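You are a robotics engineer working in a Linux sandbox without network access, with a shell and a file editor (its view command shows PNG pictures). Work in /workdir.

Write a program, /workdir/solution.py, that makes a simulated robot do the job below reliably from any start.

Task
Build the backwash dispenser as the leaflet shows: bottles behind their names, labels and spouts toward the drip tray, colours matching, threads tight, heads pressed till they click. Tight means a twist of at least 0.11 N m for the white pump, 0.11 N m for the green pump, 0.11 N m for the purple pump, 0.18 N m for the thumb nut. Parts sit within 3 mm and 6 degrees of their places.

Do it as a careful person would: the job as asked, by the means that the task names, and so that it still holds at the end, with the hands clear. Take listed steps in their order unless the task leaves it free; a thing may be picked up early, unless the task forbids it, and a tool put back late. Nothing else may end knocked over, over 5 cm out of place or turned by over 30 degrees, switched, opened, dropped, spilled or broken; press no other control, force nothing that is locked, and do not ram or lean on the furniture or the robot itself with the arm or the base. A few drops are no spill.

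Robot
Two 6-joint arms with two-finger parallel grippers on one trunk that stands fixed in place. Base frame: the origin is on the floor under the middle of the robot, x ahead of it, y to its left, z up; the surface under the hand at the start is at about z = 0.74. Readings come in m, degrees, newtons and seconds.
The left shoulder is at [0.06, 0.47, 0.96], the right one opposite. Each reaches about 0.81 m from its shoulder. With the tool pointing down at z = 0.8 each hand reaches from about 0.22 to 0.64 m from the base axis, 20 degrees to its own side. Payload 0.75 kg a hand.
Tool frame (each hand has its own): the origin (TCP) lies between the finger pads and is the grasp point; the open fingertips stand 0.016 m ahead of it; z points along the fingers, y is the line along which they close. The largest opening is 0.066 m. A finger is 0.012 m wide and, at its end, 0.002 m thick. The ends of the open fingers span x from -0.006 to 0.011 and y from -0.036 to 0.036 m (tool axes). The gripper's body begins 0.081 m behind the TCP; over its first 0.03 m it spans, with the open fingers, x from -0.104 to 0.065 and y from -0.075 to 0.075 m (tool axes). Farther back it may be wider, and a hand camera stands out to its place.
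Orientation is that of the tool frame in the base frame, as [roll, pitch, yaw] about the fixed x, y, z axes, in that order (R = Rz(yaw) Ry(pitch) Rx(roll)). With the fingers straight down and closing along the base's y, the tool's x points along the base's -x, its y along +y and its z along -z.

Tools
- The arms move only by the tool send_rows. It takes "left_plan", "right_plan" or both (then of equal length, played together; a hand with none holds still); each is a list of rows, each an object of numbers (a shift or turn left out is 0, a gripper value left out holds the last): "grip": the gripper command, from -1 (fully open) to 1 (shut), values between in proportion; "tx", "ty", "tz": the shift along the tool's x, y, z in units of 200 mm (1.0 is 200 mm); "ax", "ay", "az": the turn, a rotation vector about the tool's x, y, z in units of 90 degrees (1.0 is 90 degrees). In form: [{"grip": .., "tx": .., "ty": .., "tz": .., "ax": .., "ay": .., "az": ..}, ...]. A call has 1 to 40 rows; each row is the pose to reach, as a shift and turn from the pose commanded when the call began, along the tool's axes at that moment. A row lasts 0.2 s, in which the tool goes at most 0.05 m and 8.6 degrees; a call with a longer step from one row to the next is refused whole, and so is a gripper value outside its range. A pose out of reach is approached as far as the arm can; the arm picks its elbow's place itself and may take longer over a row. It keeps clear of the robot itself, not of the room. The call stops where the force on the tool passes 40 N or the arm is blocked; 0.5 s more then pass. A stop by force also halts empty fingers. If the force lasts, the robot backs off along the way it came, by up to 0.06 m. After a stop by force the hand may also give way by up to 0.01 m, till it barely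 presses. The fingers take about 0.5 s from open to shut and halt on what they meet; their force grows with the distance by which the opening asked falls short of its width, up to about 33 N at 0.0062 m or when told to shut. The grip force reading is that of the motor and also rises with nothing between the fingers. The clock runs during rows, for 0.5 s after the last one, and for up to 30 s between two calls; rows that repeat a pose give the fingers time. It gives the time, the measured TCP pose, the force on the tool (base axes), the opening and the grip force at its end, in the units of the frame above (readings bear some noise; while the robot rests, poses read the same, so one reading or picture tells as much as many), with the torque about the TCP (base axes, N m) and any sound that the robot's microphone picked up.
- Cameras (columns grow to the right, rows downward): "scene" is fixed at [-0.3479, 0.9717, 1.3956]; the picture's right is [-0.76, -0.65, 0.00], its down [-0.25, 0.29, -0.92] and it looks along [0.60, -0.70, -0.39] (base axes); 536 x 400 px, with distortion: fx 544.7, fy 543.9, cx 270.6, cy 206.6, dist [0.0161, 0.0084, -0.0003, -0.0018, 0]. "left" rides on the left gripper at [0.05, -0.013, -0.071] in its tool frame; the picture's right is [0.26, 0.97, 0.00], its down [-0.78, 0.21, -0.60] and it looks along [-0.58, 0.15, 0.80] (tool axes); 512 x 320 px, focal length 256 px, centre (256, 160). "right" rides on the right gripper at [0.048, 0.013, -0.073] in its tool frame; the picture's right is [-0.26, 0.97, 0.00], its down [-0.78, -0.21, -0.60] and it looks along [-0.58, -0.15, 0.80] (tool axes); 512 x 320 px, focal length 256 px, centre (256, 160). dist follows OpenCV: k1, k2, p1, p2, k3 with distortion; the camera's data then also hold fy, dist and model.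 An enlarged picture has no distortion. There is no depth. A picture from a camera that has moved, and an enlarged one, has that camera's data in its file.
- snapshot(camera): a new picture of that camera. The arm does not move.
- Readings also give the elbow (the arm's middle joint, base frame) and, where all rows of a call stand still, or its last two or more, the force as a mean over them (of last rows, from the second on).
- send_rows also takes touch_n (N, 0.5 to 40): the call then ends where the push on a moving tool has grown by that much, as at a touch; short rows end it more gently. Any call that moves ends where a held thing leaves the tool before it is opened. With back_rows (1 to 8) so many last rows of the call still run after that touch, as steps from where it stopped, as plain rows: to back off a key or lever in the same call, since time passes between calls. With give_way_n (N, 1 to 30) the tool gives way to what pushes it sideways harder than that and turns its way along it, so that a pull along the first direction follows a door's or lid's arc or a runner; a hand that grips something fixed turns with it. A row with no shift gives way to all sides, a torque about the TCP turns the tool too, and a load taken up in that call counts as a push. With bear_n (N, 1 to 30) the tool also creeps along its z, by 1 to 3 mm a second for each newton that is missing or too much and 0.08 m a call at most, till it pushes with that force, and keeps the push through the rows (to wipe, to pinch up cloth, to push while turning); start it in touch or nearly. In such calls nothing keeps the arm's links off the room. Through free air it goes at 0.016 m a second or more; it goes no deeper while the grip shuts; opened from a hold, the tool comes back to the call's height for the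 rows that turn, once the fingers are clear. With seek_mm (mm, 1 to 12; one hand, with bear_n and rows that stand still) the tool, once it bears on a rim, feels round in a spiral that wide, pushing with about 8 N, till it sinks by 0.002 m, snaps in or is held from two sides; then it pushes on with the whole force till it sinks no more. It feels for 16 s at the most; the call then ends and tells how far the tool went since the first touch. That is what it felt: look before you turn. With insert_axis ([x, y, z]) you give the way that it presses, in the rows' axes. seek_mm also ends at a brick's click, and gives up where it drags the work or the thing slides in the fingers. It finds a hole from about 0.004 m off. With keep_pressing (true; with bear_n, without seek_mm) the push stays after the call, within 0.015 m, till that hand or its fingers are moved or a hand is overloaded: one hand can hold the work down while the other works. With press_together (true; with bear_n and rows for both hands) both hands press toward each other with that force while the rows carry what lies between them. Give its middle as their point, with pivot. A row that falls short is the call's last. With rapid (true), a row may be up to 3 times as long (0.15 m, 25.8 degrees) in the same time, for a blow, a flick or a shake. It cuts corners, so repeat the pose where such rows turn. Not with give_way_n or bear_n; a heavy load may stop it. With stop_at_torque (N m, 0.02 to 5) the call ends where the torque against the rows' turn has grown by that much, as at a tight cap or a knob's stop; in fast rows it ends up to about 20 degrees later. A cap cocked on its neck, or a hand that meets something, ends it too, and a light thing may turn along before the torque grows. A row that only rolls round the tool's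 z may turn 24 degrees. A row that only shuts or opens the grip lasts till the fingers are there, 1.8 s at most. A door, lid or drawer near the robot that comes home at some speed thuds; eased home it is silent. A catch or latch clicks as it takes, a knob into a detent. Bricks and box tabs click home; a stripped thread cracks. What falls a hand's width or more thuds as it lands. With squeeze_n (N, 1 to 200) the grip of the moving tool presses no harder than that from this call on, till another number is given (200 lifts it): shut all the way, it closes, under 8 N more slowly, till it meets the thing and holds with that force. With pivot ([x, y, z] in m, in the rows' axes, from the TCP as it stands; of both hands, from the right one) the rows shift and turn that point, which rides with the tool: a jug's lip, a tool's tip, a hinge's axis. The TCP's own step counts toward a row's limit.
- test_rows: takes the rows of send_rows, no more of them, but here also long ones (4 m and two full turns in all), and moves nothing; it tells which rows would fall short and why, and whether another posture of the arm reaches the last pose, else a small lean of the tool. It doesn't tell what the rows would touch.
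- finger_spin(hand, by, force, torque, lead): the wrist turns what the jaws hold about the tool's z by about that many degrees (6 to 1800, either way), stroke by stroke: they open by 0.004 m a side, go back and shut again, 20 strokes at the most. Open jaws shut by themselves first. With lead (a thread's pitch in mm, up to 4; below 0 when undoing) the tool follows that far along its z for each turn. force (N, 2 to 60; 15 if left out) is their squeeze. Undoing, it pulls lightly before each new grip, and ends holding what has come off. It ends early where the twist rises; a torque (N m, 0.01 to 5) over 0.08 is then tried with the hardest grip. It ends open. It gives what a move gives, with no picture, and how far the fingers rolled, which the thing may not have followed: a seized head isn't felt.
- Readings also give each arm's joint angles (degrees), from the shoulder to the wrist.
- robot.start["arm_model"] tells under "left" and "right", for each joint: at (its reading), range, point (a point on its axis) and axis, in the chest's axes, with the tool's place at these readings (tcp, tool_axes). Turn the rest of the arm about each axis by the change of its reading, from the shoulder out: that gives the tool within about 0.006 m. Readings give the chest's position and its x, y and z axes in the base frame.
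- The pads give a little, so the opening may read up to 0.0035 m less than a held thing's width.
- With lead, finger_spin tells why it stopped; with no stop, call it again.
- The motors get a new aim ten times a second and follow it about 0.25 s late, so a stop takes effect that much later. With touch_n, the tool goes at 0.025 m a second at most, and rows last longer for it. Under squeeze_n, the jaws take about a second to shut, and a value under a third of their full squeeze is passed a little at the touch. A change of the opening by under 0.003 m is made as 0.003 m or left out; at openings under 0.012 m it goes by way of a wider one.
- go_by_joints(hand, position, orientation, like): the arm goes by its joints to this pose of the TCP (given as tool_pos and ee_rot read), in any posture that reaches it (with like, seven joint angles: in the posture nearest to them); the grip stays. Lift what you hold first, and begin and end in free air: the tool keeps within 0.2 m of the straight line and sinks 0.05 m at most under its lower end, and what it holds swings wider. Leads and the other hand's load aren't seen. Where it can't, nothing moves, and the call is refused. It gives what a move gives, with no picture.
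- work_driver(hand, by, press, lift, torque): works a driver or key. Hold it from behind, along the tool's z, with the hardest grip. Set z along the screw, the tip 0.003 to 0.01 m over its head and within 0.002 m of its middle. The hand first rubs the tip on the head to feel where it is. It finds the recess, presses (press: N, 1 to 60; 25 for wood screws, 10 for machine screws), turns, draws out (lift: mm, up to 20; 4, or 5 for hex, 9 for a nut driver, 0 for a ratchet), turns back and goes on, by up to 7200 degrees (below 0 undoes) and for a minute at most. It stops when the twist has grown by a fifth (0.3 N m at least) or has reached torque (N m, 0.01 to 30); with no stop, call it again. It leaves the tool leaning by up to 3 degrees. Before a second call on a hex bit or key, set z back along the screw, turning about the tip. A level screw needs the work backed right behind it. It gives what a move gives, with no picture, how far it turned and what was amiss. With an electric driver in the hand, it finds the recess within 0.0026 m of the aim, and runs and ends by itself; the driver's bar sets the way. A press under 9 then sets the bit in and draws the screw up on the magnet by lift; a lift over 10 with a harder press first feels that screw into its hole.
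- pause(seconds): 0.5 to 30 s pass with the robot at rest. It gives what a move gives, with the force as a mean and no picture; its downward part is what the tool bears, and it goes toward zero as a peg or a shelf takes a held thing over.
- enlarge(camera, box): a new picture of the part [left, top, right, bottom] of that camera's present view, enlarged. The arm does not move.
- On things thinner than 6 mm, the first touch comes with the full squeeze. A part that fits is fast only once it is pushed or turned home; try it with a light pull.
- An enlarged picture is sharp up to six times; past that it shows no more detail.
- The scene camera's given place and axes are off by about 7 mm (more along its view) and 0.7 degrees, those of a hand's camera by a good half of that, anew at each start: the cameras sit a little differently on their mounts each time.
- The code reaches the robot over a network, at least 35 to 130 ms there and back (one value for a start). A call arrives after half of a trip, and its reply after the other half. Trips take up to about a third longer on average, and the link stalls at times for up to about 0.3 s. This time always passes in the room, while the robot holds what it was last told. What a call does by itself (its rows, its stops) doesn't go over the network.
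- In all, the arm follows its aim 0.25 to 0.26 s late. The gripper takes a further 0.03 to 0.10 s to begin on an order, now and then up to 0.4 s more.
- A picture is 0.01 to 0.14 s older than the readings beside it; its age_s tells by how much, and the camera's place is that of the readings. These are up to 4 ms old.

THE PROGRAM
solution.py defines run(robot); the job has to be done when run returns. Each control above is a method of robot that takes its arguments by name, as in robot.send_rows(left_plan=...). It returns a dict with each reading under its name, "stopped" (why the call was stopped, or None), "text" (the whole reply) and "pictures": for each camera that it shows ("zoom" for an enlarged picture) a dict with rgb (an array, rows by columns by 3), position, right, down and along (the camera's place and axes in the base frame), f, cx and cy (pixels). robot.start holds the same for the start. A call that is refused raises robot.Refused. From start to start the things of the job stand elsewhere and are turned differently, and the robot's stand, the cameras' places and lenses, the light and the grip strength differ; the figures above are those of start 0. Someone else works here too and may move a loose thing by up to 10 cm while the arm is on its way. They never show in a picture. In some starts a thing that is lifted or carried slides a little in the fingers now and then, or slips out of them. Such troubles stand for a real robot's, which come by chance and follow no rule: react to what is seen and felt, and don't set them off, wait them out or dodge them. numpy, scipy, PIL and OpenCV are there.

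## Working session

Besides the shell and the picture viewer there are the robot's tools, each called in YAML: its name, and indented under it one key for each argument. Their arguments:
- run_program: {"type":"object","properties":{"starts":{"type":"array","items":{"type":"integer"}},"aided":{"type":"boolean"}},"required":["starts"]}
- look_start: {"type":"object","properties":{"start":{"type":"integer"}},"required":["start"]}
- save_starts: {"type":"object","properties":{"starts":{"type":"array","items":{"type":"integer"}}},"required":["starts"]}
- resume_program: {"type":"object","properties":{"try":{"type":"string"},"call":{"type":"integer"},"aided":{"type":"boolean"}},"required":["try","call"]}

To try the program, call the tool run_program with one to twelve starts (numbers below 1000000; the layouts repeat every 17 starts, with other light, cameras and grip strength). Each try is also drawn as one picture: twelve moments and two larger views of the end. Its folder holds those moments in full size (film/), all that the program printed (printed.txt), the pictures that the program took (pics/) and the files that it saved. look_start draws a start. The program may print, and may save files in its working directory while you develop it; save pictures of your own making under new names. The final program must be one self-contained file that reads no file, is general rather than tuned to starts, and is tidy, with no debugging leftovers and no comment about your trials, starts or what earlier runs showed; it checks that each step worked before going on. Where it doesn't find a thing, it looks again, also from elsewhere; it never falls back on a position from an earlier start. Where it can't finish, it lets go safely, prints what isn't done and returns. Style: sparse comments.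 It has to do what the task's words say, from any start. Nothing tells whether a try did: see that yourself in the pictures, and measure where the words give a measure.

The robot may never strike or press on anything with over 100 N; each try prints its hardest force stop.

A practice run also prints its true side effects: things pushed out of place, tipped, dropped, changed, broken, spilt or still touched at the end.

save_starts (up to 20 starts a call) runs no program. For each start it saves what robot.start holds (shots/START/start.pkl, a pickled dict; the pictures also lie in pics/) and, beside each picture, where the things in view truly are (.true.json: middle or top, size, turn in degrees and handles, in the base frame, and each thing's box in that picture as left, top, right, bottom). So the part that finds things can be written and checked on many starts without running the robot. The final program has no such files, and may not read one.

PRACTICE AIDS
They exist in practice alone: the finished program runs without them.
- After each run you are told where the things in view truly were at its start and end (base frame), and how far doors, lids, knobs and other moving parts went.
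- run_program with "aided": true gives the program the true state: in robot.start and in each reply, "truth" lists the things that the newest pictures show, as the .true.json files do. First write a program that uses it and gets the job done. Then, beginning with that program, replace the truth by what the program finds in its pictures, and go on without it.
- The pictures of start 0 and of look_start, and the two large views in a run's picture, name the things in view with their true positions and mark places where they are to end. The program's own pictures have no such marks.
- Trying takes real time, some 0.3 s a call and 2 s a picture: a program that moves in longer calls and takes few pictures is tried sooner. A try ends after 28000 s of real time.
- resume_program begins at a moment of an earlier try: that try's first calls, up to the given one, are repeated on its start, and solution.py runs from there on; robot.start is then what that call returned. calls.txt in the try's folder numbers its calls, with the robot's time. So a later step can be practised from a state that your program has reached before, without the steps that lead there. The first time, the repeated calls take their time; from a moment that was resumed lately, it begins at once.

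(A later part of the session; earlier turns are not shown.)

```bash
cd /workdir && cat src/i_hands.py src/j_clear.py
```

```text
# ---------------------------------------------------------------- picking up and putting down

IN_GRIP = spread((2.5, 0.7, 2.5), (2, 5, 2))


def lattice(*reaches):
    """Shifts of up to some mm along each axis."""
    return np.array(list(itertools.product(*[np.arange(-(r // 1.5), r // 1.5 + 1) for r in reaches]))) * 1.5 * MM


def merit(score, fit, part, start):
    """Ranks fits by the edges that they explain, less a little for moving the part."""
    moved = norm(apply(part.T, part.shape.corners) - apply(start, part.shape.corners)).max()
    return (score - 0.5 - 0.3 * np.sqrt(moved)) * np.sqrt(fit.seen.get(part, 0))


class Handling(World):
    def track(self, arm, part, reach):
        """Measures a part that lies close before the hand."""
        wide, others, home, hand, found = arm.picture(), self.bodies(part), part.T, arm.hand.rel, []
        level = [T for _, T in search(wide, part, [home], reach, others, 1.2, 2)]
        for T in [home] + level + sweep([wide], part, [home], lattice(reach, reach, 6), others, 3):
            sag = shift(z=(home - T)[2, 3])
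            part.T, arm.hand.rel = sag @ T, sag @ hand
            for span in (4, 2):
                fit = Fit([wide], [part], {part: looseness(part), arm.hand: spread((1, 1, 2.5), 0.25)}, others, span,
                          {arm.hand: hand})
            X = apply(part.T, part.shape.spots)
            score = fit.score(part) - np.mean((wide.at(wide.tints, X) == BARE) & wide.shows(X, others))
            found.append((merit(score, fit, part, home), score, part.T, arm.hand.rel))
            arm.hand.rel = hand
        _, score, *best = max(found, key=lambda f: f[0])
        self.note = score, fit.seen.get(part, 0), twist(inv(home) @ best[0]), twist(inv(hand) @ best[1])
        part.T, arm.hand.rel = best if score > 0.55 else (home, hand)
        arm.trust_sight()
        return score > 0.55

    def way_out(self, arm, part, T, gap):
        end = self.space(part).way_out(arm, T, gap)[1]
        return 0.05 * unit(EZ - T[:3, 2]) if end is None else end[:3, 3] - T[:3, 3]

    def take(self, part, move):
        """Closes the hand on the part; tells whether the part was there."""
        arm = move.arm
        back = self.way_out(arm, part, part.T @ move.grasp, move.gap)
        self.go(arm, arm.joints(shift(*back) @ part.T @ move.grasp))
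        if not self.track(arm, part, 12):
            return False
        arm.slide(shift(*0.45 * back) @ part.T @ move.grasp, gap=move.gap, rest=1)
        if self.track(arm, part, 4):
            arm.slide(part.T @ move.grasp, 0.15)
            arm.settle(part.T @ move.grasp, margins(1.5, 2), tries=3)
            arm.grip(0)
            if abs(arm.gap + 1 - move.width) < 3.5:
                aside = apply(inv(arm.hand.T) @ part.T @ move.grasp, (PAD * MM, 0, 8 * MM))[1]
                part.T = shift(*-aside * arm.hand.T[:3, 1]) @ part.T
                self.hold(arm, part)
                return True
            arm.grip(move.gap)
        arm.slide(shift(*back) @ part.T @ move.grasp)
        arm.grip(WIDEST)
        return False

    def hold(self, arm, part):
        arm.pinch.rel = shift(PAD * MM, 0, 8 * MM)
        part.attach(arm.pinch)
        arm.held, arm.width = part, arm.gap
        arm.origin = None if part.fallen else part.T, inv(arm.load)

    def lift(self, arm, height):
        """Raises the part; a bottle that lay on its side swings down in the fingers meanwhile."""
        for step in 5 * [0.026] if arm.held.kind == 'bottle' and tilt_of(arm.held.T) > 45 else [height]:
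            arm.slide(shift(z=step) @ arm.hand.T, 0.2)
            self.measure(arm)

    def best_fit(self, pics, part, node, cov, poses):
        """Fits the part, by moving the node, from where it is and from other poses; keeps the best and gives its score."""
        home, start, others, found = node.rel, part.T, self.bodies(part), []
        carrier = inv(start) @ node.T
        for T in [start] + poses:
            node.T = T @ carrier
            fit = Fit(pics, [part], {node: cov}, others, 3)
            found.append((merit(fit.score(part) + 0.04 * (T is start), fit, part, start), fit.score(part), node.rel))
        _, score, best = max(found, key=lambda f: f[0])
        self.note = fit.seen.get(part, 0), twist(inv(home) @ best), np.sqrt(np.diag(fit.cov(node)))
        node.rel = best if score > 0.55 else home
        return score

    def measure(self, arm, pics=None):
        """Finds how the part sits in the fingers, in which it may slide and pivot."""
        pics, part, P = pics or [arm.picture()], arm.held, arm.pinch.T
        poses = [P @ turn(EY, a) @ part.rel for a in 6 * np.sinh(np.arange(-13, 14) / 5)]
        poses += [part.T @ turn(EZ, a) for a in range(-28, 29, 4) if part.kind in ('head', 'bottle')]
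        shifts = apply(frame(P), lattice(12, 0, 12))
        return self.best_fit(pics, part, arm.pinch, IN_GRIP, sweep(pics, part, poses, shifts, self.bodies(part)))

    def carrying(self, arm, T):
        """The hand's pose that has its part at T."""
        return T @ inv(arm.held.T) @ arm.hand.T

    def release(self, arm, onto=None):
        part, arm.held = arm.held, None
        part.attach(onto)
        arm.grip(arm.width + 1 + LET_GO, rows=2)
        return part

    def withdraw(self, arm, part):
        arm.slide(shift(*self.way_out(arm, part, arm.hand.T, int(arm.gap))) @ arm.hand.T, 0.3)
        arm.grip(WIDEST)

    def put_down(self, arm, goal):
        H = self.carrying(arm, goal)
        H[2, 3] += max(TABLE - apply(H, arm.fingers.shape.corners)[:, 2].min(), 0)
        arm.slide(shift(z=8 * MM) @ H)
        arm.slide(shift(z=-4 * MM) @ H, 0.08, free=False)
        part = self.release(arm)
        part.T, part.fallen = shift(z=goal[2, 3] - part.p[2]) @ part.T, part.kind != 'pump' and tilt_of(goal) > 45
        if tilt_of(goal) < 45:
            part.T = flat(*part.p, yaw_of(part.T))
        self.withdraw(arm, part)

    def haul(self, arm, target, via=()):
        """Slides what the hand grips along the table, leading the arm by as much as it lags."""
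        lead = np.zeros(2)
        for _ in range(5):
            stopped, via = arm.slide(shift(*lead) @ target, 0.12, via, free=False), ()
            short = (target[:3, 3] - arm.hand.p)[:2]
            if stopped or norm(short) < 4 * MM:
                break
            lead = np.clip(lead + 0.9 * short, -0.04, 0.04)
        arm.relax()

    def assembly(self):
        return [b for b in self.things if self.stand in b.chain()]

    def find_hand(self, arm, loose=(), reach=5):
        """Fits the hand, and the loose nodes, to what its own camera shows of the dispenser."""
        wide, free = arm.picture(), {arm.hand: spread(3, 0.3), **dict(loose)}
        priors = {node: node.rel for node in free}
        for span in (reach, 2.5):
            fit = Fit([wide], self.assembly(), free, self.bodies(), span, priors)
        self.note = twist(inv(priors[arm.hand]) @ arm.hand.rel)
        arm.trust_sight()
        return fit

    def reach_for(self, arm, part, H, gap):
        """Brings the empty hand to a part of the dispenser."""
        back = self.way_out(arm, part, H, gap)
        self.go(arm, arm.joints(shift(*back) @ H))
        self.find_hand(arm, reach=9)
        arm.slide(shift(*0.45 * back) @ H, gap=gap, rest=1)
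        self.find_hand(arm)
        arm.slide(H, 0.15)

    def find_stand(self, arm):
        """Fits the hand to the dispenser from afar; where the joints disagree by much, the stand has moved."""
        wide, hand, best = arm.picture(), arm.hand.rel, (0, arm.hand.rel)
        for reach, turns in ((5, 0), (12, 1), (30, 4), (110, 12)):
            poses = [self.stand.T @ turn(EZ, 2 * k) for k in range(-turns, turns + 1)]
            for _, T in search(wide, self.stand, poses, reach, self.bodies(self.stand), 2 + reach / 40, 1 + (reach > 5)):
                arm.hand.rel = self.stand.T @ inv(T) @ hand
                for span in (6, 3):
                    fit = Fit([wide], self.assembly(), {arm.hand: spread(4, 0.6)}, self.bodies(), span)
                best = max(best, (fit.score(self.stand), arm.hand.rel), key=lambda b: b[0])
                arm.hand.rel = hand
            if best[0] > 0.75:
                break
        moved = hand @ inv(best[1]) @ self.stand.T
        self.note = best[0], twist(inv(self.stand.T) @ moved)
        if best[0] < 0.6:
            return False
        arm.hand.rel = best[1]
        ends = np.array([(0, y * MM, 0) for y in pm(POST)])
        if norm((apply(moved, ends) - apply(self.stand.T, ends))[:, :2]).max() > 6 * MM:
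            self.stand.T = flat(*moved[:2, 3], TABLE, yaw_of(moved))
            arm.hand.rel = self.stand.T @ inv(moved) @ hand
        arm.trust_sight()
        return True

    def watch(self, arm, X):
        """Brings the other arm's camera to where it shows the points X and the stand."""
        other, middle, been = self.other(arm), X.mean(0), [self.other(arm).camera.p]
        S = apply(self.stand.T @ shift(z=2 * MM), self.stand.shape.edges[::40, :3])
        weights = np.r_[np.full(len(X), 1 / len(X)), np.full(len(S), 0.7 / len(S))]

        def aside(Q, C):
            d = C[:, :3, 3] - middle
            new = np.all([norm(C[:, :3, 3] - p) > 0.08 for p in been], axis=0)
            return new * (d[:, 1] * other.side > 0.1) * np.clip(1.6 - unit(d)[:, 2], 0, 1)
        self.parked = []
        for _ in range(3):
            self.travel(other, self.vantage(other, np.r_[X, S], weights, [middle, (middle + self.stand.p) / 2],
                                            (0.3, 0.36, 0.45), self.things + [arm.fingers, arm.body], 0.33, aside)[1])
            if self.find_stand(other):
                return
            been.append(other.camera.p)
        raise Trouble('the stand is not where it was')

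    def sight(self, arm, part, seat):
        """Fits both hands, a part and what it is to sit on to both cameras' pictures."""
        other, fixed = self.other(arm), [b for b in self.assembly() if b is not part]
        X = np.r_[apply(part.T, part.shape.corners), apply(seat.T, part.shape.corners * (1.3, 1.1, 0.1))]
        wide = other.picture()
        pics = [arm.picture(), wide] + other.enlarge(wide, X, 5)
        free = {arm.hand: spread(2, 0.3), other.hand: spread(1.5, 0.3)}
        if seat.parent is not self.stand:
            free[seat.parent] = spread((0.5, 0.5, 0.05), 0.02)
        priors = {node: node.rel for node in free}
        Fit(pics, fixed, free, self.bodies(), 6)
        if arm.held:
            free[arm.pinch] = IN_GRIP
            self.measure(arm, pics)
        else:
            free[part] = spread(2, (2, 2, 0.01 if part.kind in ROUND else 2))
            turned = [seat.T @ turn(EZ, a) for a in (range(-30, 31, 3) if part.kind == 'head' else [0])]
            poses = sweep(pics, part, [part.T] + turned, lattice(6, 9, 6), self.bodies(part))
            self.best_fit(pics, part, part, free[part], [seat.T] + poses)
        fit = Fit(pics, fixed + [part], free, self.bodies(), 2, priors)
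        for each in self.arms:
            each.trust_sight()
        return fit.score(part)


# ---------------------------------------------------------------- fetching parts

SLOT = dict(white=PITCH, green=0, purple=-PITCH)
RISE = dict(tray=0.035, grid=0.04, bottle=0.06, bar=0.045, nut=0.04, pump=0.125, head=0.035)
COLLAR_Z, HEAD_Z = 122.2, 29.0


def swerve(start, goals):
    """A cost for turning a part more than it has to be."""
    turns = np.array([norm(rvec(inv(start) @ T)) for T in goals])
    return (turns - turns.min()) / 2.5


def footprint(body, T):
    """The room that a body takes up as it is lifted."""
    return [Node(shift(z=z * MM) @ T, None, body.shape) for z in range(6, 45, 6)]


def rides(part, holder):
    """Whether the part's bulk rests on the holder's foot."""
    x, y, z = apply(inv(holder.T) @ part.T, 10 * MM * EZ) / MM
    return part.kind in SMALL and abs(x) < 39 and abs(y) < 99 and z > (21 if part.kind == 'pump' else 16)


class Fetching(Handling):
    def __init__(self, robot):
        super().__init__(robot)
        self.holder_trail = []

    def place(self, part):
        """Where the part belongs."""
        y = SLOT.get(part.colour, 0)
        if part.kind == 'nut':
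            y = POST if part is self.all('nut')[0] else -POST
        x, z = dict(tray=(TRAY_X, PLATE), grid=(TRAY_X, PLATE + 4), bottle=(ROW, PLATE), bar=(ROW, BAR_Z),
                    nut=(ROW, BAR_Z + 8), pump=(ROW, COLLAR_Z), head=(ROW, COLLAR_Z + HEAD_Z))[part.kind]
        return self.stand.T @ shift(x * MM, y * MM, z * MM)

    def goals(self, part):
        step = dict(bottle=360, head=360, nut=10, pump=10).get(part.kind, 180)
        return [self.place(part) @ turn(EZ, yaw) for yaw in range(0, 360, step)]

    def loose(self):
        return [part for part in self.parts if part in self.things and not part.parent]

    def stops(self, part, avoid, sideways=False):
        """Free places on the table for the part, and what speaks against each."""
        space, lyings = Space([b for b in self.things if b is not part] + list(avoid), self.bounds), [np.eye(4)]
        if sideways or part.kind == 'pump':
            axis, tilt = part.T[:3, 2], dict(pump=86, bottle=90).get(part.kind, 102)
            lyings = [align(axis, apply(turn(EZ, way) @ turn(EY, tilt), EZ)) @ frame(part.T) @ shift(z=-10 * MM)
                      for way in ([heading(axis)] if abs(axis[2]) < 0.7 else range(0, 360, 45))]
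        poses, costs = [], []
        for x, y in itertools.product(np.arange(-0.22, 0, 0.035), np.sinh(np.arange(-7, 8) * 0.25) * 0.16):
            for yaw in range(0, 360, 30):
                T = self.bench @ flat(x, y, 0, yaw) @ grounded(part.shape, lyings[self.chance.integers(len(lyings))])
                C = apply(T, part.shape.corners)
                base = C[part.shape.corners[:, 2] >= 0]
                if self.inland(base).min() > 0.015 and C[:, 0].min() > 0.21:
                    room = space.room(part.shape, T, 0.05)[0]
                    if room > 12:
                        poses.append(T)
                        costs.append(((50 - room) / 30) ** 2 + max(0.09 - self.inland(base).min(), 0) / 0.04)
        if not poses:
            raise Trouble(f'there is no room to put the {part} down')
        return poses, np.array(costs)

    def plan(self, part, avoid=None):
        """The next move for a part; with bodies to avoid, it is one to a place on the table."""
        planner, goals, rise = Planner(self.arms, part, self.space(part)), self.goals(part), RISE[part.kind]
        toppled = part.kind != 'pump' and tilt_of(part.T) > 25
        move = planner.direct(part.T, goals, rise, extra=swerve(part.T, goals)) if avoid is None and not toppled else None
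        if not move or move.cost > 5:
            stops, costs = self.stops(part, avoid or ())
            limit = move.cost - 2.5 if move else np.inf
            move = planner.relay(part.T, stops, costs + swerve(part.T, stops), goals, rise, limit) or move
            if toppled and not move and part.kind in ('bottle', *SMALL):
                move = planner.relay(part.T, *self.stops(part, avoid or (), True), stops[::5], 0.04)
        return move

    def access(self, part, without=(), extra=()):
        bodies = [b for b in self.things if b is not part and b not in without] + list(extra)
        return Planner(self.arms, part, Space(bodies, self.bounds)).easiest([part.T])

    def in_the_way(self, part, spare):
        """The loose things that keep the hand from the part, and the room that it needs."""
        near = [b for b in self.loose() if b not in (part, spare) and norm(b.middle - part.middle) < 0.28]
        above = [b for b in near if b.kind == 'pump' and part.kind != 'holder'
                 and max(overlap(b, f) for f in footprint(part, part.T)) > 0]
        least, hand = self.access(part, near)
        if not hand:
            raise Trouble(f'the {part} is out of reach')
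        if self.access(part, above)[0] < least + 4:
            near = above
        for b in sorted(near, key=lambda b: -b.shape.radius):
            bearable = max(least + 2, 7) if b.kind == 'holder' else least + 4
            if b not in above and self.access(part, [c for c in near if c is not b])[0] < bearable:
                near = [c for c in near if c is not b]
        hand = self.access(part, near)[1]
        return near, [Node(shift(z=-z) @ hand.T, None, hand.shape) for z in (0, 0.02)]

    def uncover(self, part, avoid=(), depth=0, spare=None):
        blockers, room = self.in_the_way(part, spare) if depth < 3 else ([], [])
        for b in sorted(blockers, key=lambda b: b.kind == 'holder'):
            if b.kind == 'holder':
                self.shift_holder(b, part, [*avoid, *room], depth)
            else:
                self.set_aside(b, [*avoid, *room], depth + 1)

    def holder_moves(self, holder, part):
        """What the holder can sweep, sliding along its length or swinging by one end, and the things in the way."""
        slides = [[about(r * EX, turn(EZ, side * d / r / DEG)) for d in np.arange(0.02, 0.3, 0.02)]
                  for side in pm(1) for r in np.sign(-holder.T[0, 0]) * np.array([100, 0.6, 0.3])]
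        swings = [[about(y * EY, turn(EZ, side * a)) for a in range(10, 91, 10)] for side in pm(1) for y in pm(0.04)]
        others = [b for b in self.things if b not in (holder, part) and not rides(b, holder)]
        for way, pushes in zip(slides + swings, [False] * 6 + [not rides(part, holder)] * 4):
            swept = []
            for T in way:
                swept = swept + [Node(holder.T @ T, None, holder.shape)]
                hit = [b for b in others if max(overlap(b, s) for s in swept) > -8]
                if (any(b.kind not in SMALL or b.parent for b in hit) or self.inland(swept[-1].p) < 0.065
                        or pushes and overlap(part, swept[-1]) > max(overlap(part, holder), -3) + 1):
                    break
                yield swept, hit

    def shift_holder(self, holder, part, avoid, depth):
        """Moves the holder till the part can be reached."""
        planner, best, home = Planner(self.arms, holder, self.space(*self.loose())), (np.inf,), part.T
        riders = [b for b in self.loose() if rides(b, holder)]
        for swept, hit in list(self.holder_moves(holder, part)):
            motion = swept[-1].T @ inv(holder.T)
            part.T = motion @ home if part in riders else home
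            cost = self.access(part, self.loose(), swept[-2:])[0] + 1.5 * len(hit) + 0.1 * len(swept)
            part.T = home
            if cost < best[0]:
                move = planner.along([holder.T] + [s.T for s in swept])
                cost += 0.3 * (move.cost if move else 12 + planner.easiest([swept[-1].T], 0)[0])
            best = min(best, (cost, swept, hit, motion), key=lambda b: b[0])
        if best[0] == np.inf:
            raise Trouble(f'the holder cannot be got away from the {part}')
        _, swept, hit, motion = best
        for b in hit:
            if self.access(b, [c for c in self.loose() if c is not holder])[0] < 20:
                self.set_aside(b, [*avoid, *swept], depth + 1)
        self.uncover(holder, [*avoid, *swept], depth + 1, part)
        touched = [b for b in self.loose() if b is not holder and max(overlap(b, s) for s in swept) > -10]
        self.holder_trail.append(holder.T)
        self.rough.update(touched)
        self.drag(holder, swept[-1].T)
        for b in riders:
            b.T = motion @ b.T
        for b in touched:
            self.inspect(b)

    def drag(self, holder, goal):
        for _ in range(6):
            goal = min((goal, goal @ turn(EZ, 180)), key=lambda T: abs(yaw_of(inv(T) @ holder.T)))
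            if norm(holder.p - goal[:3, 3]) < 0.018 and abs(yaw_of(inv(goal) @ holder.T)) < 8:
                return
            planner = Planner(self.arms, holder, self.space(holder))
            moves = [(planner.along([glide(holder.T, goal, share * k / 6) for k in range(7)]), share)
                     for share in (1, 0.75, 0.5, 0.3)]
            move = min(moves, key=lambda m: m[0].cost - 25 * m[1] if m[0] else np.inf)[0]
            if not move:
                break
            if self.take(holder, move):
                *via, target = [self.carrying(move.arm, glide(holder.T, move.goal, k / 6)) for k in range(1, 7)]
                self.haul(move.arm, target, via)
                self.withdraw(move.arm, self.release(move.arm))
                holder.T = flat(*holder.p[:2], TABLE, yaw_of(holder.T))
            self.inspect(holder)
        raise Trouble('the holder does not go where it should')

    def fetch(self, part, avoid=None, depth=0):
        """Lifts the part for its next move, which it returns."""
        for _ in range(5):
            self.regain()
            if part in self.rough or part.fallen:
                self.inspect(part)
            if part.kind == 'bottle' and tilt_of(part.T) < 25 and not self.seek_label(part):
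                part.T, part.faces, avoid = part.T @ turn(EZ, 90 * min(part.faces)), {0, 1, 2, 3}, avoid or ()
            self.uncover(part, avoid or (), depth)
            move = self.plan(part, avoid)
            if move and self.take(part, move):
                self.lift(move.arm, max(self.depth_in_seat(part), 0.05))
                return move
            self.rough.add(part)
        raise Trouble(f'the {part} cannot be picked up')

    def depth_in_seat(self, part):
        """How far the part has to rise to be clear of its seat."""
        d = part.p - self.place(part)[:3, 3]
        return max(RISE[part.kind] - d[2], 0) if norm(d[:2]) < 0.03 else 0

    def carry(self, arm, goal, grasp, rise, choice):
        """Takes the held part to some height over the goal, or over another of a choice if it has slid in the fingers."""
        for attempt in range(3):
            if goal is None or (np.abs(twist(grasp @ arm.load)) > margins(6, 6)).any():
                goals, costs = choice()
                planner, ease = Planner(self.arms, arm.held, self.space(arm.held)), shift(z=5 * MM)
                cost, hand = planner.easiest(ease @ goals, rise - 5 * MM, costs + swerve(arm.held.T, goals))
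                if cost > 40:
                    return None
                goal, grasp = inv(ease) @ hand.T @ arm.load, inv(arm.load)
            elif attempt:
                break
            self.go(arm, arm.joints(self.carrying(arm, shift(z=rise) @ goal)), 0.7)
            self.measure(arm)
        return goal

    def lay_down(self, arm, goal=None, grasp=None, avoid=()):
        part = arm.held
        lying = tilt_of(part.T if goal is None else goal) > 45 and part.kind in ('bottle', *SMALL)
        for sideways in (lying, lying, not lying and part.kind in SMALL):
            goal = self.carry(arm, goal, grasp, 0.04, lambda: self.stops(part, avoid, sideways))
            if goal is not None:
                return self.put_down(arm, goal)
        raise Trouble(f'the {part} cannot be put down')

    def set_aside(self, part, avoid, depth=0):
        move = self.fetch(part, avoid, depth)
        self.lay_down(move.arm, move.goal, move.grasp, avoid)

    def bring(self, part):
        """Gets the part over its seat; gives the arm that holds it and its goal."""
        for _ in range(6):
            move = self.fetch(part)
            if not move.then:
                move.goal = self.carry(move.arm, move.goal, move.grasp, RISE[part.kind], lambda: (self.goals(part), 0))
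                if move.goal is not None:
                    return move.arm, move.goal
            self.lay_down(move.arm, move.goal, move.grasp)
        raise Trouble(f'no grasp takes the {part} to its place')
```

```bash
cd /workdir && cat src/k_fit.py src/l_job.py
```

```text
# ---------------------------------------------------------------- fitting parts

# How far over its seat a part meets the rim and is past it (mm), and how nearly square it has to be (degrees).
ENTRY = dict(tray=(6.3, 4.6, (0.6, 1.2, 0.4)), grid=(14, 8, (0.7, 1.5, 0.3)), bottle=(9.5, 4.5, (1, 1, 1)),
             bar=(28, 8, (0.5, 1.2, 0.2)), nut=(12, 10, (1, 1, 5)), pump=(14, 10.5, (1, 1, 5)), head=(11, 9, (1, 1, 1)))
BENEATH = dict(grid='tray', pump='bottle', head='pump')
# For threaded parts: height, width and depth of the grasp (mm), the squeeze to tighten with and the twist asked for.
THREADED = dict(nut=(12, 27, 9, 200, 0.18), pump=(12, 33.4, 8, 25, 0.11))
DRAG = 0.09     # N m that the joints' friction adds to a twist


class Fitting(Fetching):
    def off(self, part, goal=None):
        """How far the part is from a pose, else from its place, in that pose's axes, in mm and degrees."""
        offsets = [twist(inv(T) @ part.T) / margins(1, 1) for T in (self.goals(part) if goal is None else [goal])]
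        return min(offsets, key=lambda d: abs(d[5]))

    def seated(self, part, height=2.0, turned=5.1):
        return (np.abs(self.off(part)) < (2.9, 2.9, height, 4, 4, turned)).all()

    def seat(self, part, goal):
        """The part's goal as a node that rides on what the part is to sit on."""
        base = self.all(BENEATH[part.kind], part.colour)[0] if part.kind in BENEATH else self.stand
        play = (0, 0) if base is self.stand else (base.p - self.place(base)[:3, 3])[:2]
        return Node(inv(base.T) @ shift(*play) @ goal, base)

    def over(self, arm, seat, height):
        return self.carrying(arm, shift(z=height * MM) @ seat.T)

    def oversee(self, arm, part, seat):
        """Measures a part at its seat with the other camera in a new place; tells whether it showed."""
        for _ in range(2):
            self.watch(arm, np.vstack([apply(T, part.shape.corners * (1.2, 1.1, 1)) for T in (part.T, shift(z=0.02) @ seat.T)]))
            if self.sight(arm, part, seat) > 0.6:
                return True
        return False

    def dip(self, arm, pump, seat):
        """Lowers a pump's tube through the bottle's neck."""
        tip = -0.1 * EZ
        for _ in range(5):
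            for _ in range(3):
                arm.settle(self.over(arm, seat, 122), margins((1.5, 1.5, 4), 2), apply(arm.load, tip), 2)
                self.sight(arm, pump, seat)
                if norm(apply(inv(seat.T) @ pump.T, tip)[:2]) < 3 * MM:
                    break
            arm.slide(self.over(arm, seat, 96), 0.1, free=False)
            self.sight(arm, pump, seat)
            if self.off(pump, seat.T)[2] < 106 and norm(apply(inv(seat.T) @ pump.T, tip)[:2]) < 9 * MM:
                arm.slide(self.over(arm, seat, 55), 0.15)
                return self.sight(arm, pump, seat)
            arm.slide(shift(z=0.025) @ arm.hand.T, 0.15)
        raise Trouble(f'the tube of the {pump} does not go in')

    def enter(self, arm, part, seat):
        """Lowers the held part past the rim of its seat."""
        entry, inside, degrees = ENTRY[part.kind]
        scale, ends = margins((0.7, 0.7, 2), degrees), np.outer(pm(part.shape.hi[1]), EY)
        for attempt in range(6):
            arm.slide(self.over(arm, seat, entry + 9), 0.12)
            self.sight(arm, part, seat)
            H, point = self.over(arm, seat, 0), arm.load[:3, 3]
            for radius in (1.6, 2.2 + 0.3 * attempt):
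                if not arm.sink(H, scale, point) and self.off(part, seat.T)[2] > (inside if part.kind in SMALL else 2):
                    arm.wiggle(H, point, 3, radius, 0.4)
            shown = self.sight(arm, part, seat) > 0.55
            heights = apply(inv(seat.T) @ part.T, ends * (part.kind not in SMALL))[:, 2] / MM
            if shown and heights.max() < inside and norm(self.off(part, seat.T)[:2]) < 4.5:
                return
            if part.kind in ('tray', 'grid') and np.ptp(heights) > 3:
                seat.rel = seat.rel @ shift(*1.2 * MM * unit(ends[heights.argmin()]))
            arm.slide(self.over(arm, seat, entry + 16), 0.12)
            if attempt % 2:
                self.oversee(arm, part, seat)
        raise Trouble(f'the {part} does not go in')

    def lodged(self, part):
        return self.seated(part, ENTRY[part.kind][1], 45) if part.kind in SMALL else self.seated(part)

    def examine(self, part):
        """Looks afresh whether a part that is near its seat lies in it."""
        part.attach(None)
        arm, _ = self.view(part)
        goal = min(self.goals(part), key=lambda T: abs(self.off(part, T)[5]))
        part.fallen = not (self.find_stand(arm) and self.oversee(arm, part, self.seat(part, goal)) and self.lodged(part))
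        part.attach(None if part.fallen else self.stand)
        return not part.fallen

    def install(self, part):
        if part.fallen and self.depth_in_seat(part) and part in self.things and self.examine(part):
            return
        arm, goal = self.bring(part)
        seat = self.seat(part, goal)
        if not self.oversee(arm, part, seat):
            raise Trouble(f'the {part} does not show in the fingers')
        if part.kind == 'pump':
            self.dip(arm, part, seat)
        self.link.heard = ''
        self.enter(arm, part, seat)
        if part.kind in THREADED:
            H = arm.hand.T
            self.swing(arm, shift(z=-2 * MM) @ H, part.p, 0, self.arc(arm, H, part, self.space(part, arm=arm), 4)[0], free=False)
        if part.kind == 'head':
            self.press(arm, self.carrying(arm, seat.T), arm.load[:3, 3], (16, 24))
        arm.relax()
        self.withdraw(arm, self.release(arm, self.stand))
        part.fallen = False
        if not (self.sight(arm, part, seat) > 0.6 and self.lodged(part)) and not self.examine(part):
            raise Trouble(f'the {part} does not sit right')

    def clicked(self):
        return 'snap' in self.link.heard or 'click' in self.link.heard

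    def press(self, arm, H, point, forces):
        for force in forces:
            if not self.clicked():
                arm.wiggle(H, point, force, rows=5)

    def push_home(self, head):
        """Presses a head that has not clicked yet with the shut fingers."""
        if not self.clicked():
            arm, G, arc = self.wrench(self.all('pump', head.colour)[0])
            H = shift(*head.p) @ pinch((0, 0, 23), turn(EZ, -arc / 2) @ frame(G), 16)
            self.reach_for(arm, head, H, 0)
            arm.settle(H, margins(1.5, 3), tries=2)
            self.press(arm, H, (PAD * MM, 0, 16 * MM), (22, 30, 38))
            arm.slide(shift(z=0.03) @ H)
            arm.grip(WIDEST)
            self.find_hand(arm, {head: spread((0.5, 0.5, 5), 1)}, 9)
        if not self.clicked():
            raise Trouble(f'the {head} does not click')

    def aim(self, head):
        """Turns a head that is home till its spout points to the tray."""
        for _ in range(3):
            if abs(self.off(head)[5]) < 2.5:
                return
            move = Planner(self.arms, head, self.space(head)).direct(head.T, self.goals(head), 0)
            if not move:
                break
            arm, seat = move.arm, self.seat(head, move.goal)
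            self.reach_for(arm, head, head.T @ move.grasp, move.gap)
            arm.settle(head.T @ move.grasp, margins(1.2, 1.5), tries=4)
            arm.grip(0, 15)
            self.oversee(arm, head, seat)
            for _ in range(3):
                if abs(self.off(head)[5]) > 1:
                    self.swing(arm, arm.hand.T, head.p, 0, -self.off(head)[5], 0.25, free=False)
                    self.sight(arm, head, seat)
            arm.grip(move.gap, rows=2)
            self.withdraw(arm, head)
            self.sight(arm, head, seat)
        if abs(self.off(head)[5]) > 5:
            raise Trouble(f'the spout of the {head} points aside')

    def arc(self, arm, H, part, space, limit):
        """How far the hand can go round the part from H, clockwise and the other way."""
        turns = np.arange(-75, 76, 5)
        poses = [about(part.p, turn(EZ, a)) @ H for a in turns]
        Q = arm.joints(poses)
        ends = []
        for step in (-1, 1):
            k = len(turns) // 2
            while (0 <= k + step < len(turns) and strain(Q[k + step]) < limit and np.abs(Q[k + step] - Q[k]).max() < 15
                   and space.hand_room(arm, poses[k + step], int(THREADED[part.kind][1] + LET_GO)) > 2.5):
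                k += step
            ends.append(turns[k])
        return ends

    def swing(self, arm, H, axis, start, end, speed=1.0, **options):
        turns = np.linspace(start, end, int(abs(end - start) / 4) + 2)[1:]
        return arm.follow(arm.joints([about(axis, turn(EZ, a)) @ H for a in turns]), speed, **options)

    def wrench(self, part):
        """The arm, the grasp and the length of the best stroke for turning the part."""
        z, _, depth = THREADED[part.kind][:3]
        space, best = self.space(part, *self.all('head', part.colour)), (0, None, None, 0)
        for arm, lean, aside in itertools.product(self.arms, range(0, 76, 5), (-30, 0, 30)):
            G = pinch((0, 0, z), pointing(heading(part.p - arm.shoulder) + aside, lean), depth)
            H = shift(*self.place(part)[:3, 3]) @ G
            for limit in (1.5, 3, 5) if strain(arm.joints(H)) < 4 else ():
                lo, hi = self.arc(arm, H, part, space, limit)
                merit = (hi - lo) ** 0.5 / (1 + (lean / 80) ** 2 + limit / 12)
                best = max(best, (merit, arm, turn(EZ, hi) @ G, hi - lo), key=lambda b: b[0])
        if best[3] < 15:
            raise Trouble(f'there is no room to turn the {part}')
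        return best[1:]

    def screw(self, part):
        """Runs the part down its thread with a light grip, then tightens it with a firm one."""
        arm, G, arc = self.wrench(part)
        _, width, _, squeeze, torque = THREADED[part.kind]
        gap, turned, twists = int(width + LET_GO), 0, [0, 0]

        def stroke(squeeze, length, speed, **options):
            self.find_hand(arm, {part: spread((0.2, 0.2, 1), 0.01)})
            H = shift(*part.p) @ G
            if not arm.settle(H, margins(1.5, 2), tries=2):
                arm.sink(H, margins(1.5, 2), (0, 0, 0), patience=2)
            arm.grip(0, squeeze)
            if abs(arm.gap - width) > 4:
                raise Trouble(f'the fingers miss the {part}')
            stopped = self.swing(arm, shift(z=-MM) @ H, part.p, 0, -min(length, arc), speed, free=False, **options)
            went, felt = yaw_of(arm.hand.T @ inv(H)), arm.torque[2] - DRAG
            arm.grip(gap)
            self.swing(arm, H, part.p, went, 0)
            return 'torque' in (stopped or ''), felt
        self.reach_for(arm, part, shift(*part.p) @ G, gap)
        while sorted(twists)[-2] < torque and len(twists) < 14 and turned < 4000:
            turned += arc
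            if stroke(10, arc, 1, stop_at_torque=0.08)[0]:
                # A stop would jolt the part backward, so firm strokes run on till the fingers slide.
                for _ in range(4):
                    if sorted(twists)[-2] < torque:
                        twists.append(stroke(squeeze, 25, 0.25)[1])
        self.withdraw(arm, part)
        if max(twists) < torque / 2:
            raise Trouble(f'the {part} does not get tight')
        if max(twists) < torque:
            print(f'Not done: the fingers slide on the {part} at {max(twists):.2f} N m.')
        if not self.seated(part, 1.5):
            self.oversee(arm, part, self.seat(part, self.place(part)))
        if not self.seated(part):
            raise Trouble(f'the {part} is tight but not down')


# ---------------------------------------------------------------- the job

MOST_TOW = 0.04, 12       # how far the stand may be drawn and turned


def dispenser_shape(s):
    s.box(pm(26, ROW), pm(144), (0, 170))


class Job(Fitting):
    def post_grasp(self, arm, step):
        post = apply(self.stand.T, (ROW * MM, arm.side * POST * MM, 0.05))
        here, there, best = self.space(), self.space(*self.assembly()), (np.inf, None)
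        for aside, lean in itertools.product(range(-40, 41, 10), range(45, 81, 5)):
            H = shift(*post) @ pinch((0, 0, 0), pointing(heading(post - arm.shoulder) + aside, lean), 6)
            cost = here.way_out(arm, H, 28)[0] + there.way_out(arm, shift(*step) @ H, 28)[0] + abs(aside) / 100
            best = min(best, (cost, H), key=lambda b: b[0])
        return best[1]

    def best_stand(self, effort):
        """The pose near its first one in which the stand makes for the least effort."""
        home, best = self.stand.T, (effort(), None)
        for share, turned in itertools.product((0.5, 1), (0, -0.5, 0.5, -1, 1)):
            self.stand.T = shift(-share * MOST_TOW[0]) @ self.bench @ turn(EZ, share * turned * MOST_TOW[1])
            hit = [b for b in self.things if b not in self.assembly() and overlap(b, self.stand) > -6]
            cost = 2 + share + abs(turned) + len(hit)
            if cost < best[0] and self.stand.p[0] < home[0, 3] and all(b.kind in SMALL for b in hit):
                best = min(best, (cost + effort(), self.stand.T), key=lambda b: b[0])
        self.stand.T = home
        return best[1]

    def tow(self, effort):
        """Draws the stand a few centimetres nearer, post by post, if that spares much effort."""
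        goal = Node(self.best_stand(effort), None, self.stand.shape)
        if goal.rel is None:
            return
        for part in self.loose():
            if overlap(part, goal) > -6:
                self.set_aside(part, [goal])
        self.draw_stand(goal)

    def draw_stand(self, goal):
        for arm in self.arms * 2:
            post, pivot = [np.array([ROW, side * POST, 0]) * MM for side in (arm.side, -arm.side)]
            step = apply(goal.T, post) - apply(self.stand.T, post)
            H = self.post_grasp(arm, step) if step[0] < -0.012 else None
            if H is not None:
                self.reach_for(arm, None, H, 28)
                arm.settle(H, margins(1.5, 2), tries=3)
                arm.grip(0)
                if arm.gap > 8:
                    start, post, pivot = arm.hand.p, *apply(self.stand.T, [post, pivot])
                    self.haul(arm, shift(*step[:2]) @ arm.hand.T)
                    went = (arm.hand.p - start) * (1, 1, 0)
                    self.stand.T = shift(*went) @ about(post, align(post - pivot, post + went - pivot)) @ self.stand.T
                arm.grip(28, rows=2)
                self.withdraw(arm, None)
                self.watch(arm, apply(self.stand.T, self.stand.shape.corners))

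    def clear_stand(self):
        """Moves what lies on the stand or would be shut in behind the dispenser."""
        dispenser = Node(np.eye(4), self.stand, built(dispenser_shape))
        self.regain()
        for part in self.loose():
            def effort(*extra):
                return self.access(part, self.loose(), extra)[0]
            if part.kind in SMALL and effort() > 12:
                self.tow(effort)
            if part.kind in SMALL and (overlap(part, self.stand) > -3 or effort(dispenser) > effort() + 2):
                self.set_aside(part, [dispenser])

    def stretch(self):
        """How awkward the bar and the pumps will be to fit."""
        move = self.plan(*self.all('bar'))
        far = [min(norm((self.place(pump)[:3, 3] - arm.shoulder)[:2]) for arm in self.arms) for pump in self.all('pump')]
        return (move.cost if move else 50) + max(max(far) - 0.69, 0) / 0.007

    def return_holder(self):
        while self.holder_trail:
            holder, = self.all('holder')
            self.inspect(holder)
            self.drag(holder, self.holder_trail[-1])
            self.holder_trail.pop()

    def free_hand(self, arm):
        """After a trouble: puts back what the hand still holds, and backs off."""
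        part = arm.held
        if part and part.kind != 'holder' and arm.empty:
            self.release(arm).fallen = True
            if self.depth_in_seat(part):
                part.T = shift(z=(self.place(part) - part.T)[2, 3] + 6 * MM * (part.kind in SMALL)) @ part.T
            else:
                self.lose(part)
        elif part and part.kind != 'holder':
            self.attempt(self.lift, arm, self.depth_in_seat(part) + 0.005)
            return self.lay_down(arm, *arm.origin)
        elif part:
            self.rough.add(self.release(arm))
        elif arm.gap < WIDEST - 3:
            arm.grip(arm.gap + LET_GO, rows=2)
        if arm.gap < WIDEST - 3 or self.space().hand_room(arm, arm.hand.T, WIDEST) < 10:
            self.withdraw(arm, part)

    def attempt(self, step, *arguments):
        try:
            step(*arguments)
            return True
        except Trouble as trouble:
            print(f'Trouble: {trouble}.')
            return False

    def persist(self, step, *arguments):
        """Does a step, and does it again after a trouble; tells whether it got done."""
        for _ in range(5):
            if self.attempt(step, *arguments):
                return True
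            if not all(any(self.attempt(self.free_hand, arm) for _ in range(3)) for arm in self.arms):
                break
        return False

    def agenda(self):
        """The steps in the leaflet's order."""
        yield 'finding the parts', self.explore
        yield 'clearing the stand', self.clear_stand
        for kind in RISE:
            parts = sorted(self.all(kind), key=lambda part: part.colour != 'green' if kind in SMALL else SLOT.get(part.colour, 0))
            for part in parts:
                yield f'fitting the {part}', self.install, part
                if kind == 'pump':
                    yield f'tightening the {part}', self.screw, part
                if kind == 'head':
                    yield f'pressing the {part} home', self.push_home, part
                    yield f'aiming the {part}', self.aim, part
            if kind == 'bottle':
                yield 'drawing the stand within reach', self.tow, self.stretch
            for part in parts if kind == 'nut' else ():
                yield 'tightening a nut', self.screw, part

    def review(self):
        """Looks the finished dispenser over."""
        arm, doubtful = self.arms[0], []
        self.go(arm, arm.parking)
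        self.watch(arm, np.vstack([apply(b.T, b.shape.corners) for b in self.assembly() if b.kind in SMALL]))
        for part in self.assembly()[1:]:
            fitted = part.rel
            if part.kind in SMALL:
                self.sight(arm, part, self.seat(part, self.place(part)))
            if not self.seated(part):
                part.rel, doubtful = fitted, doubtful + [part]
        for part in doubtful:
            if not (self.examine(part) and self.seated(part)):
                print(f'Not done: the {part} is off its place.')

    def rest(self):
        for arm in self.arms:
            self.go(arm, arm.parking)

    def build(self):
        for name, *step in self.agenda():
            if not self.persist(*step):
                print(f'Not done: {name}, and the steps after it.')
                break
        else:
            self.persist(self.review)
        if not self.persist(self.return_holder):
            print('Not done: putting the holder back.')
        self.persist(self.rest)


def run(robot):
    cv2.setNumThreads(1)
    Job(robot).build()
```

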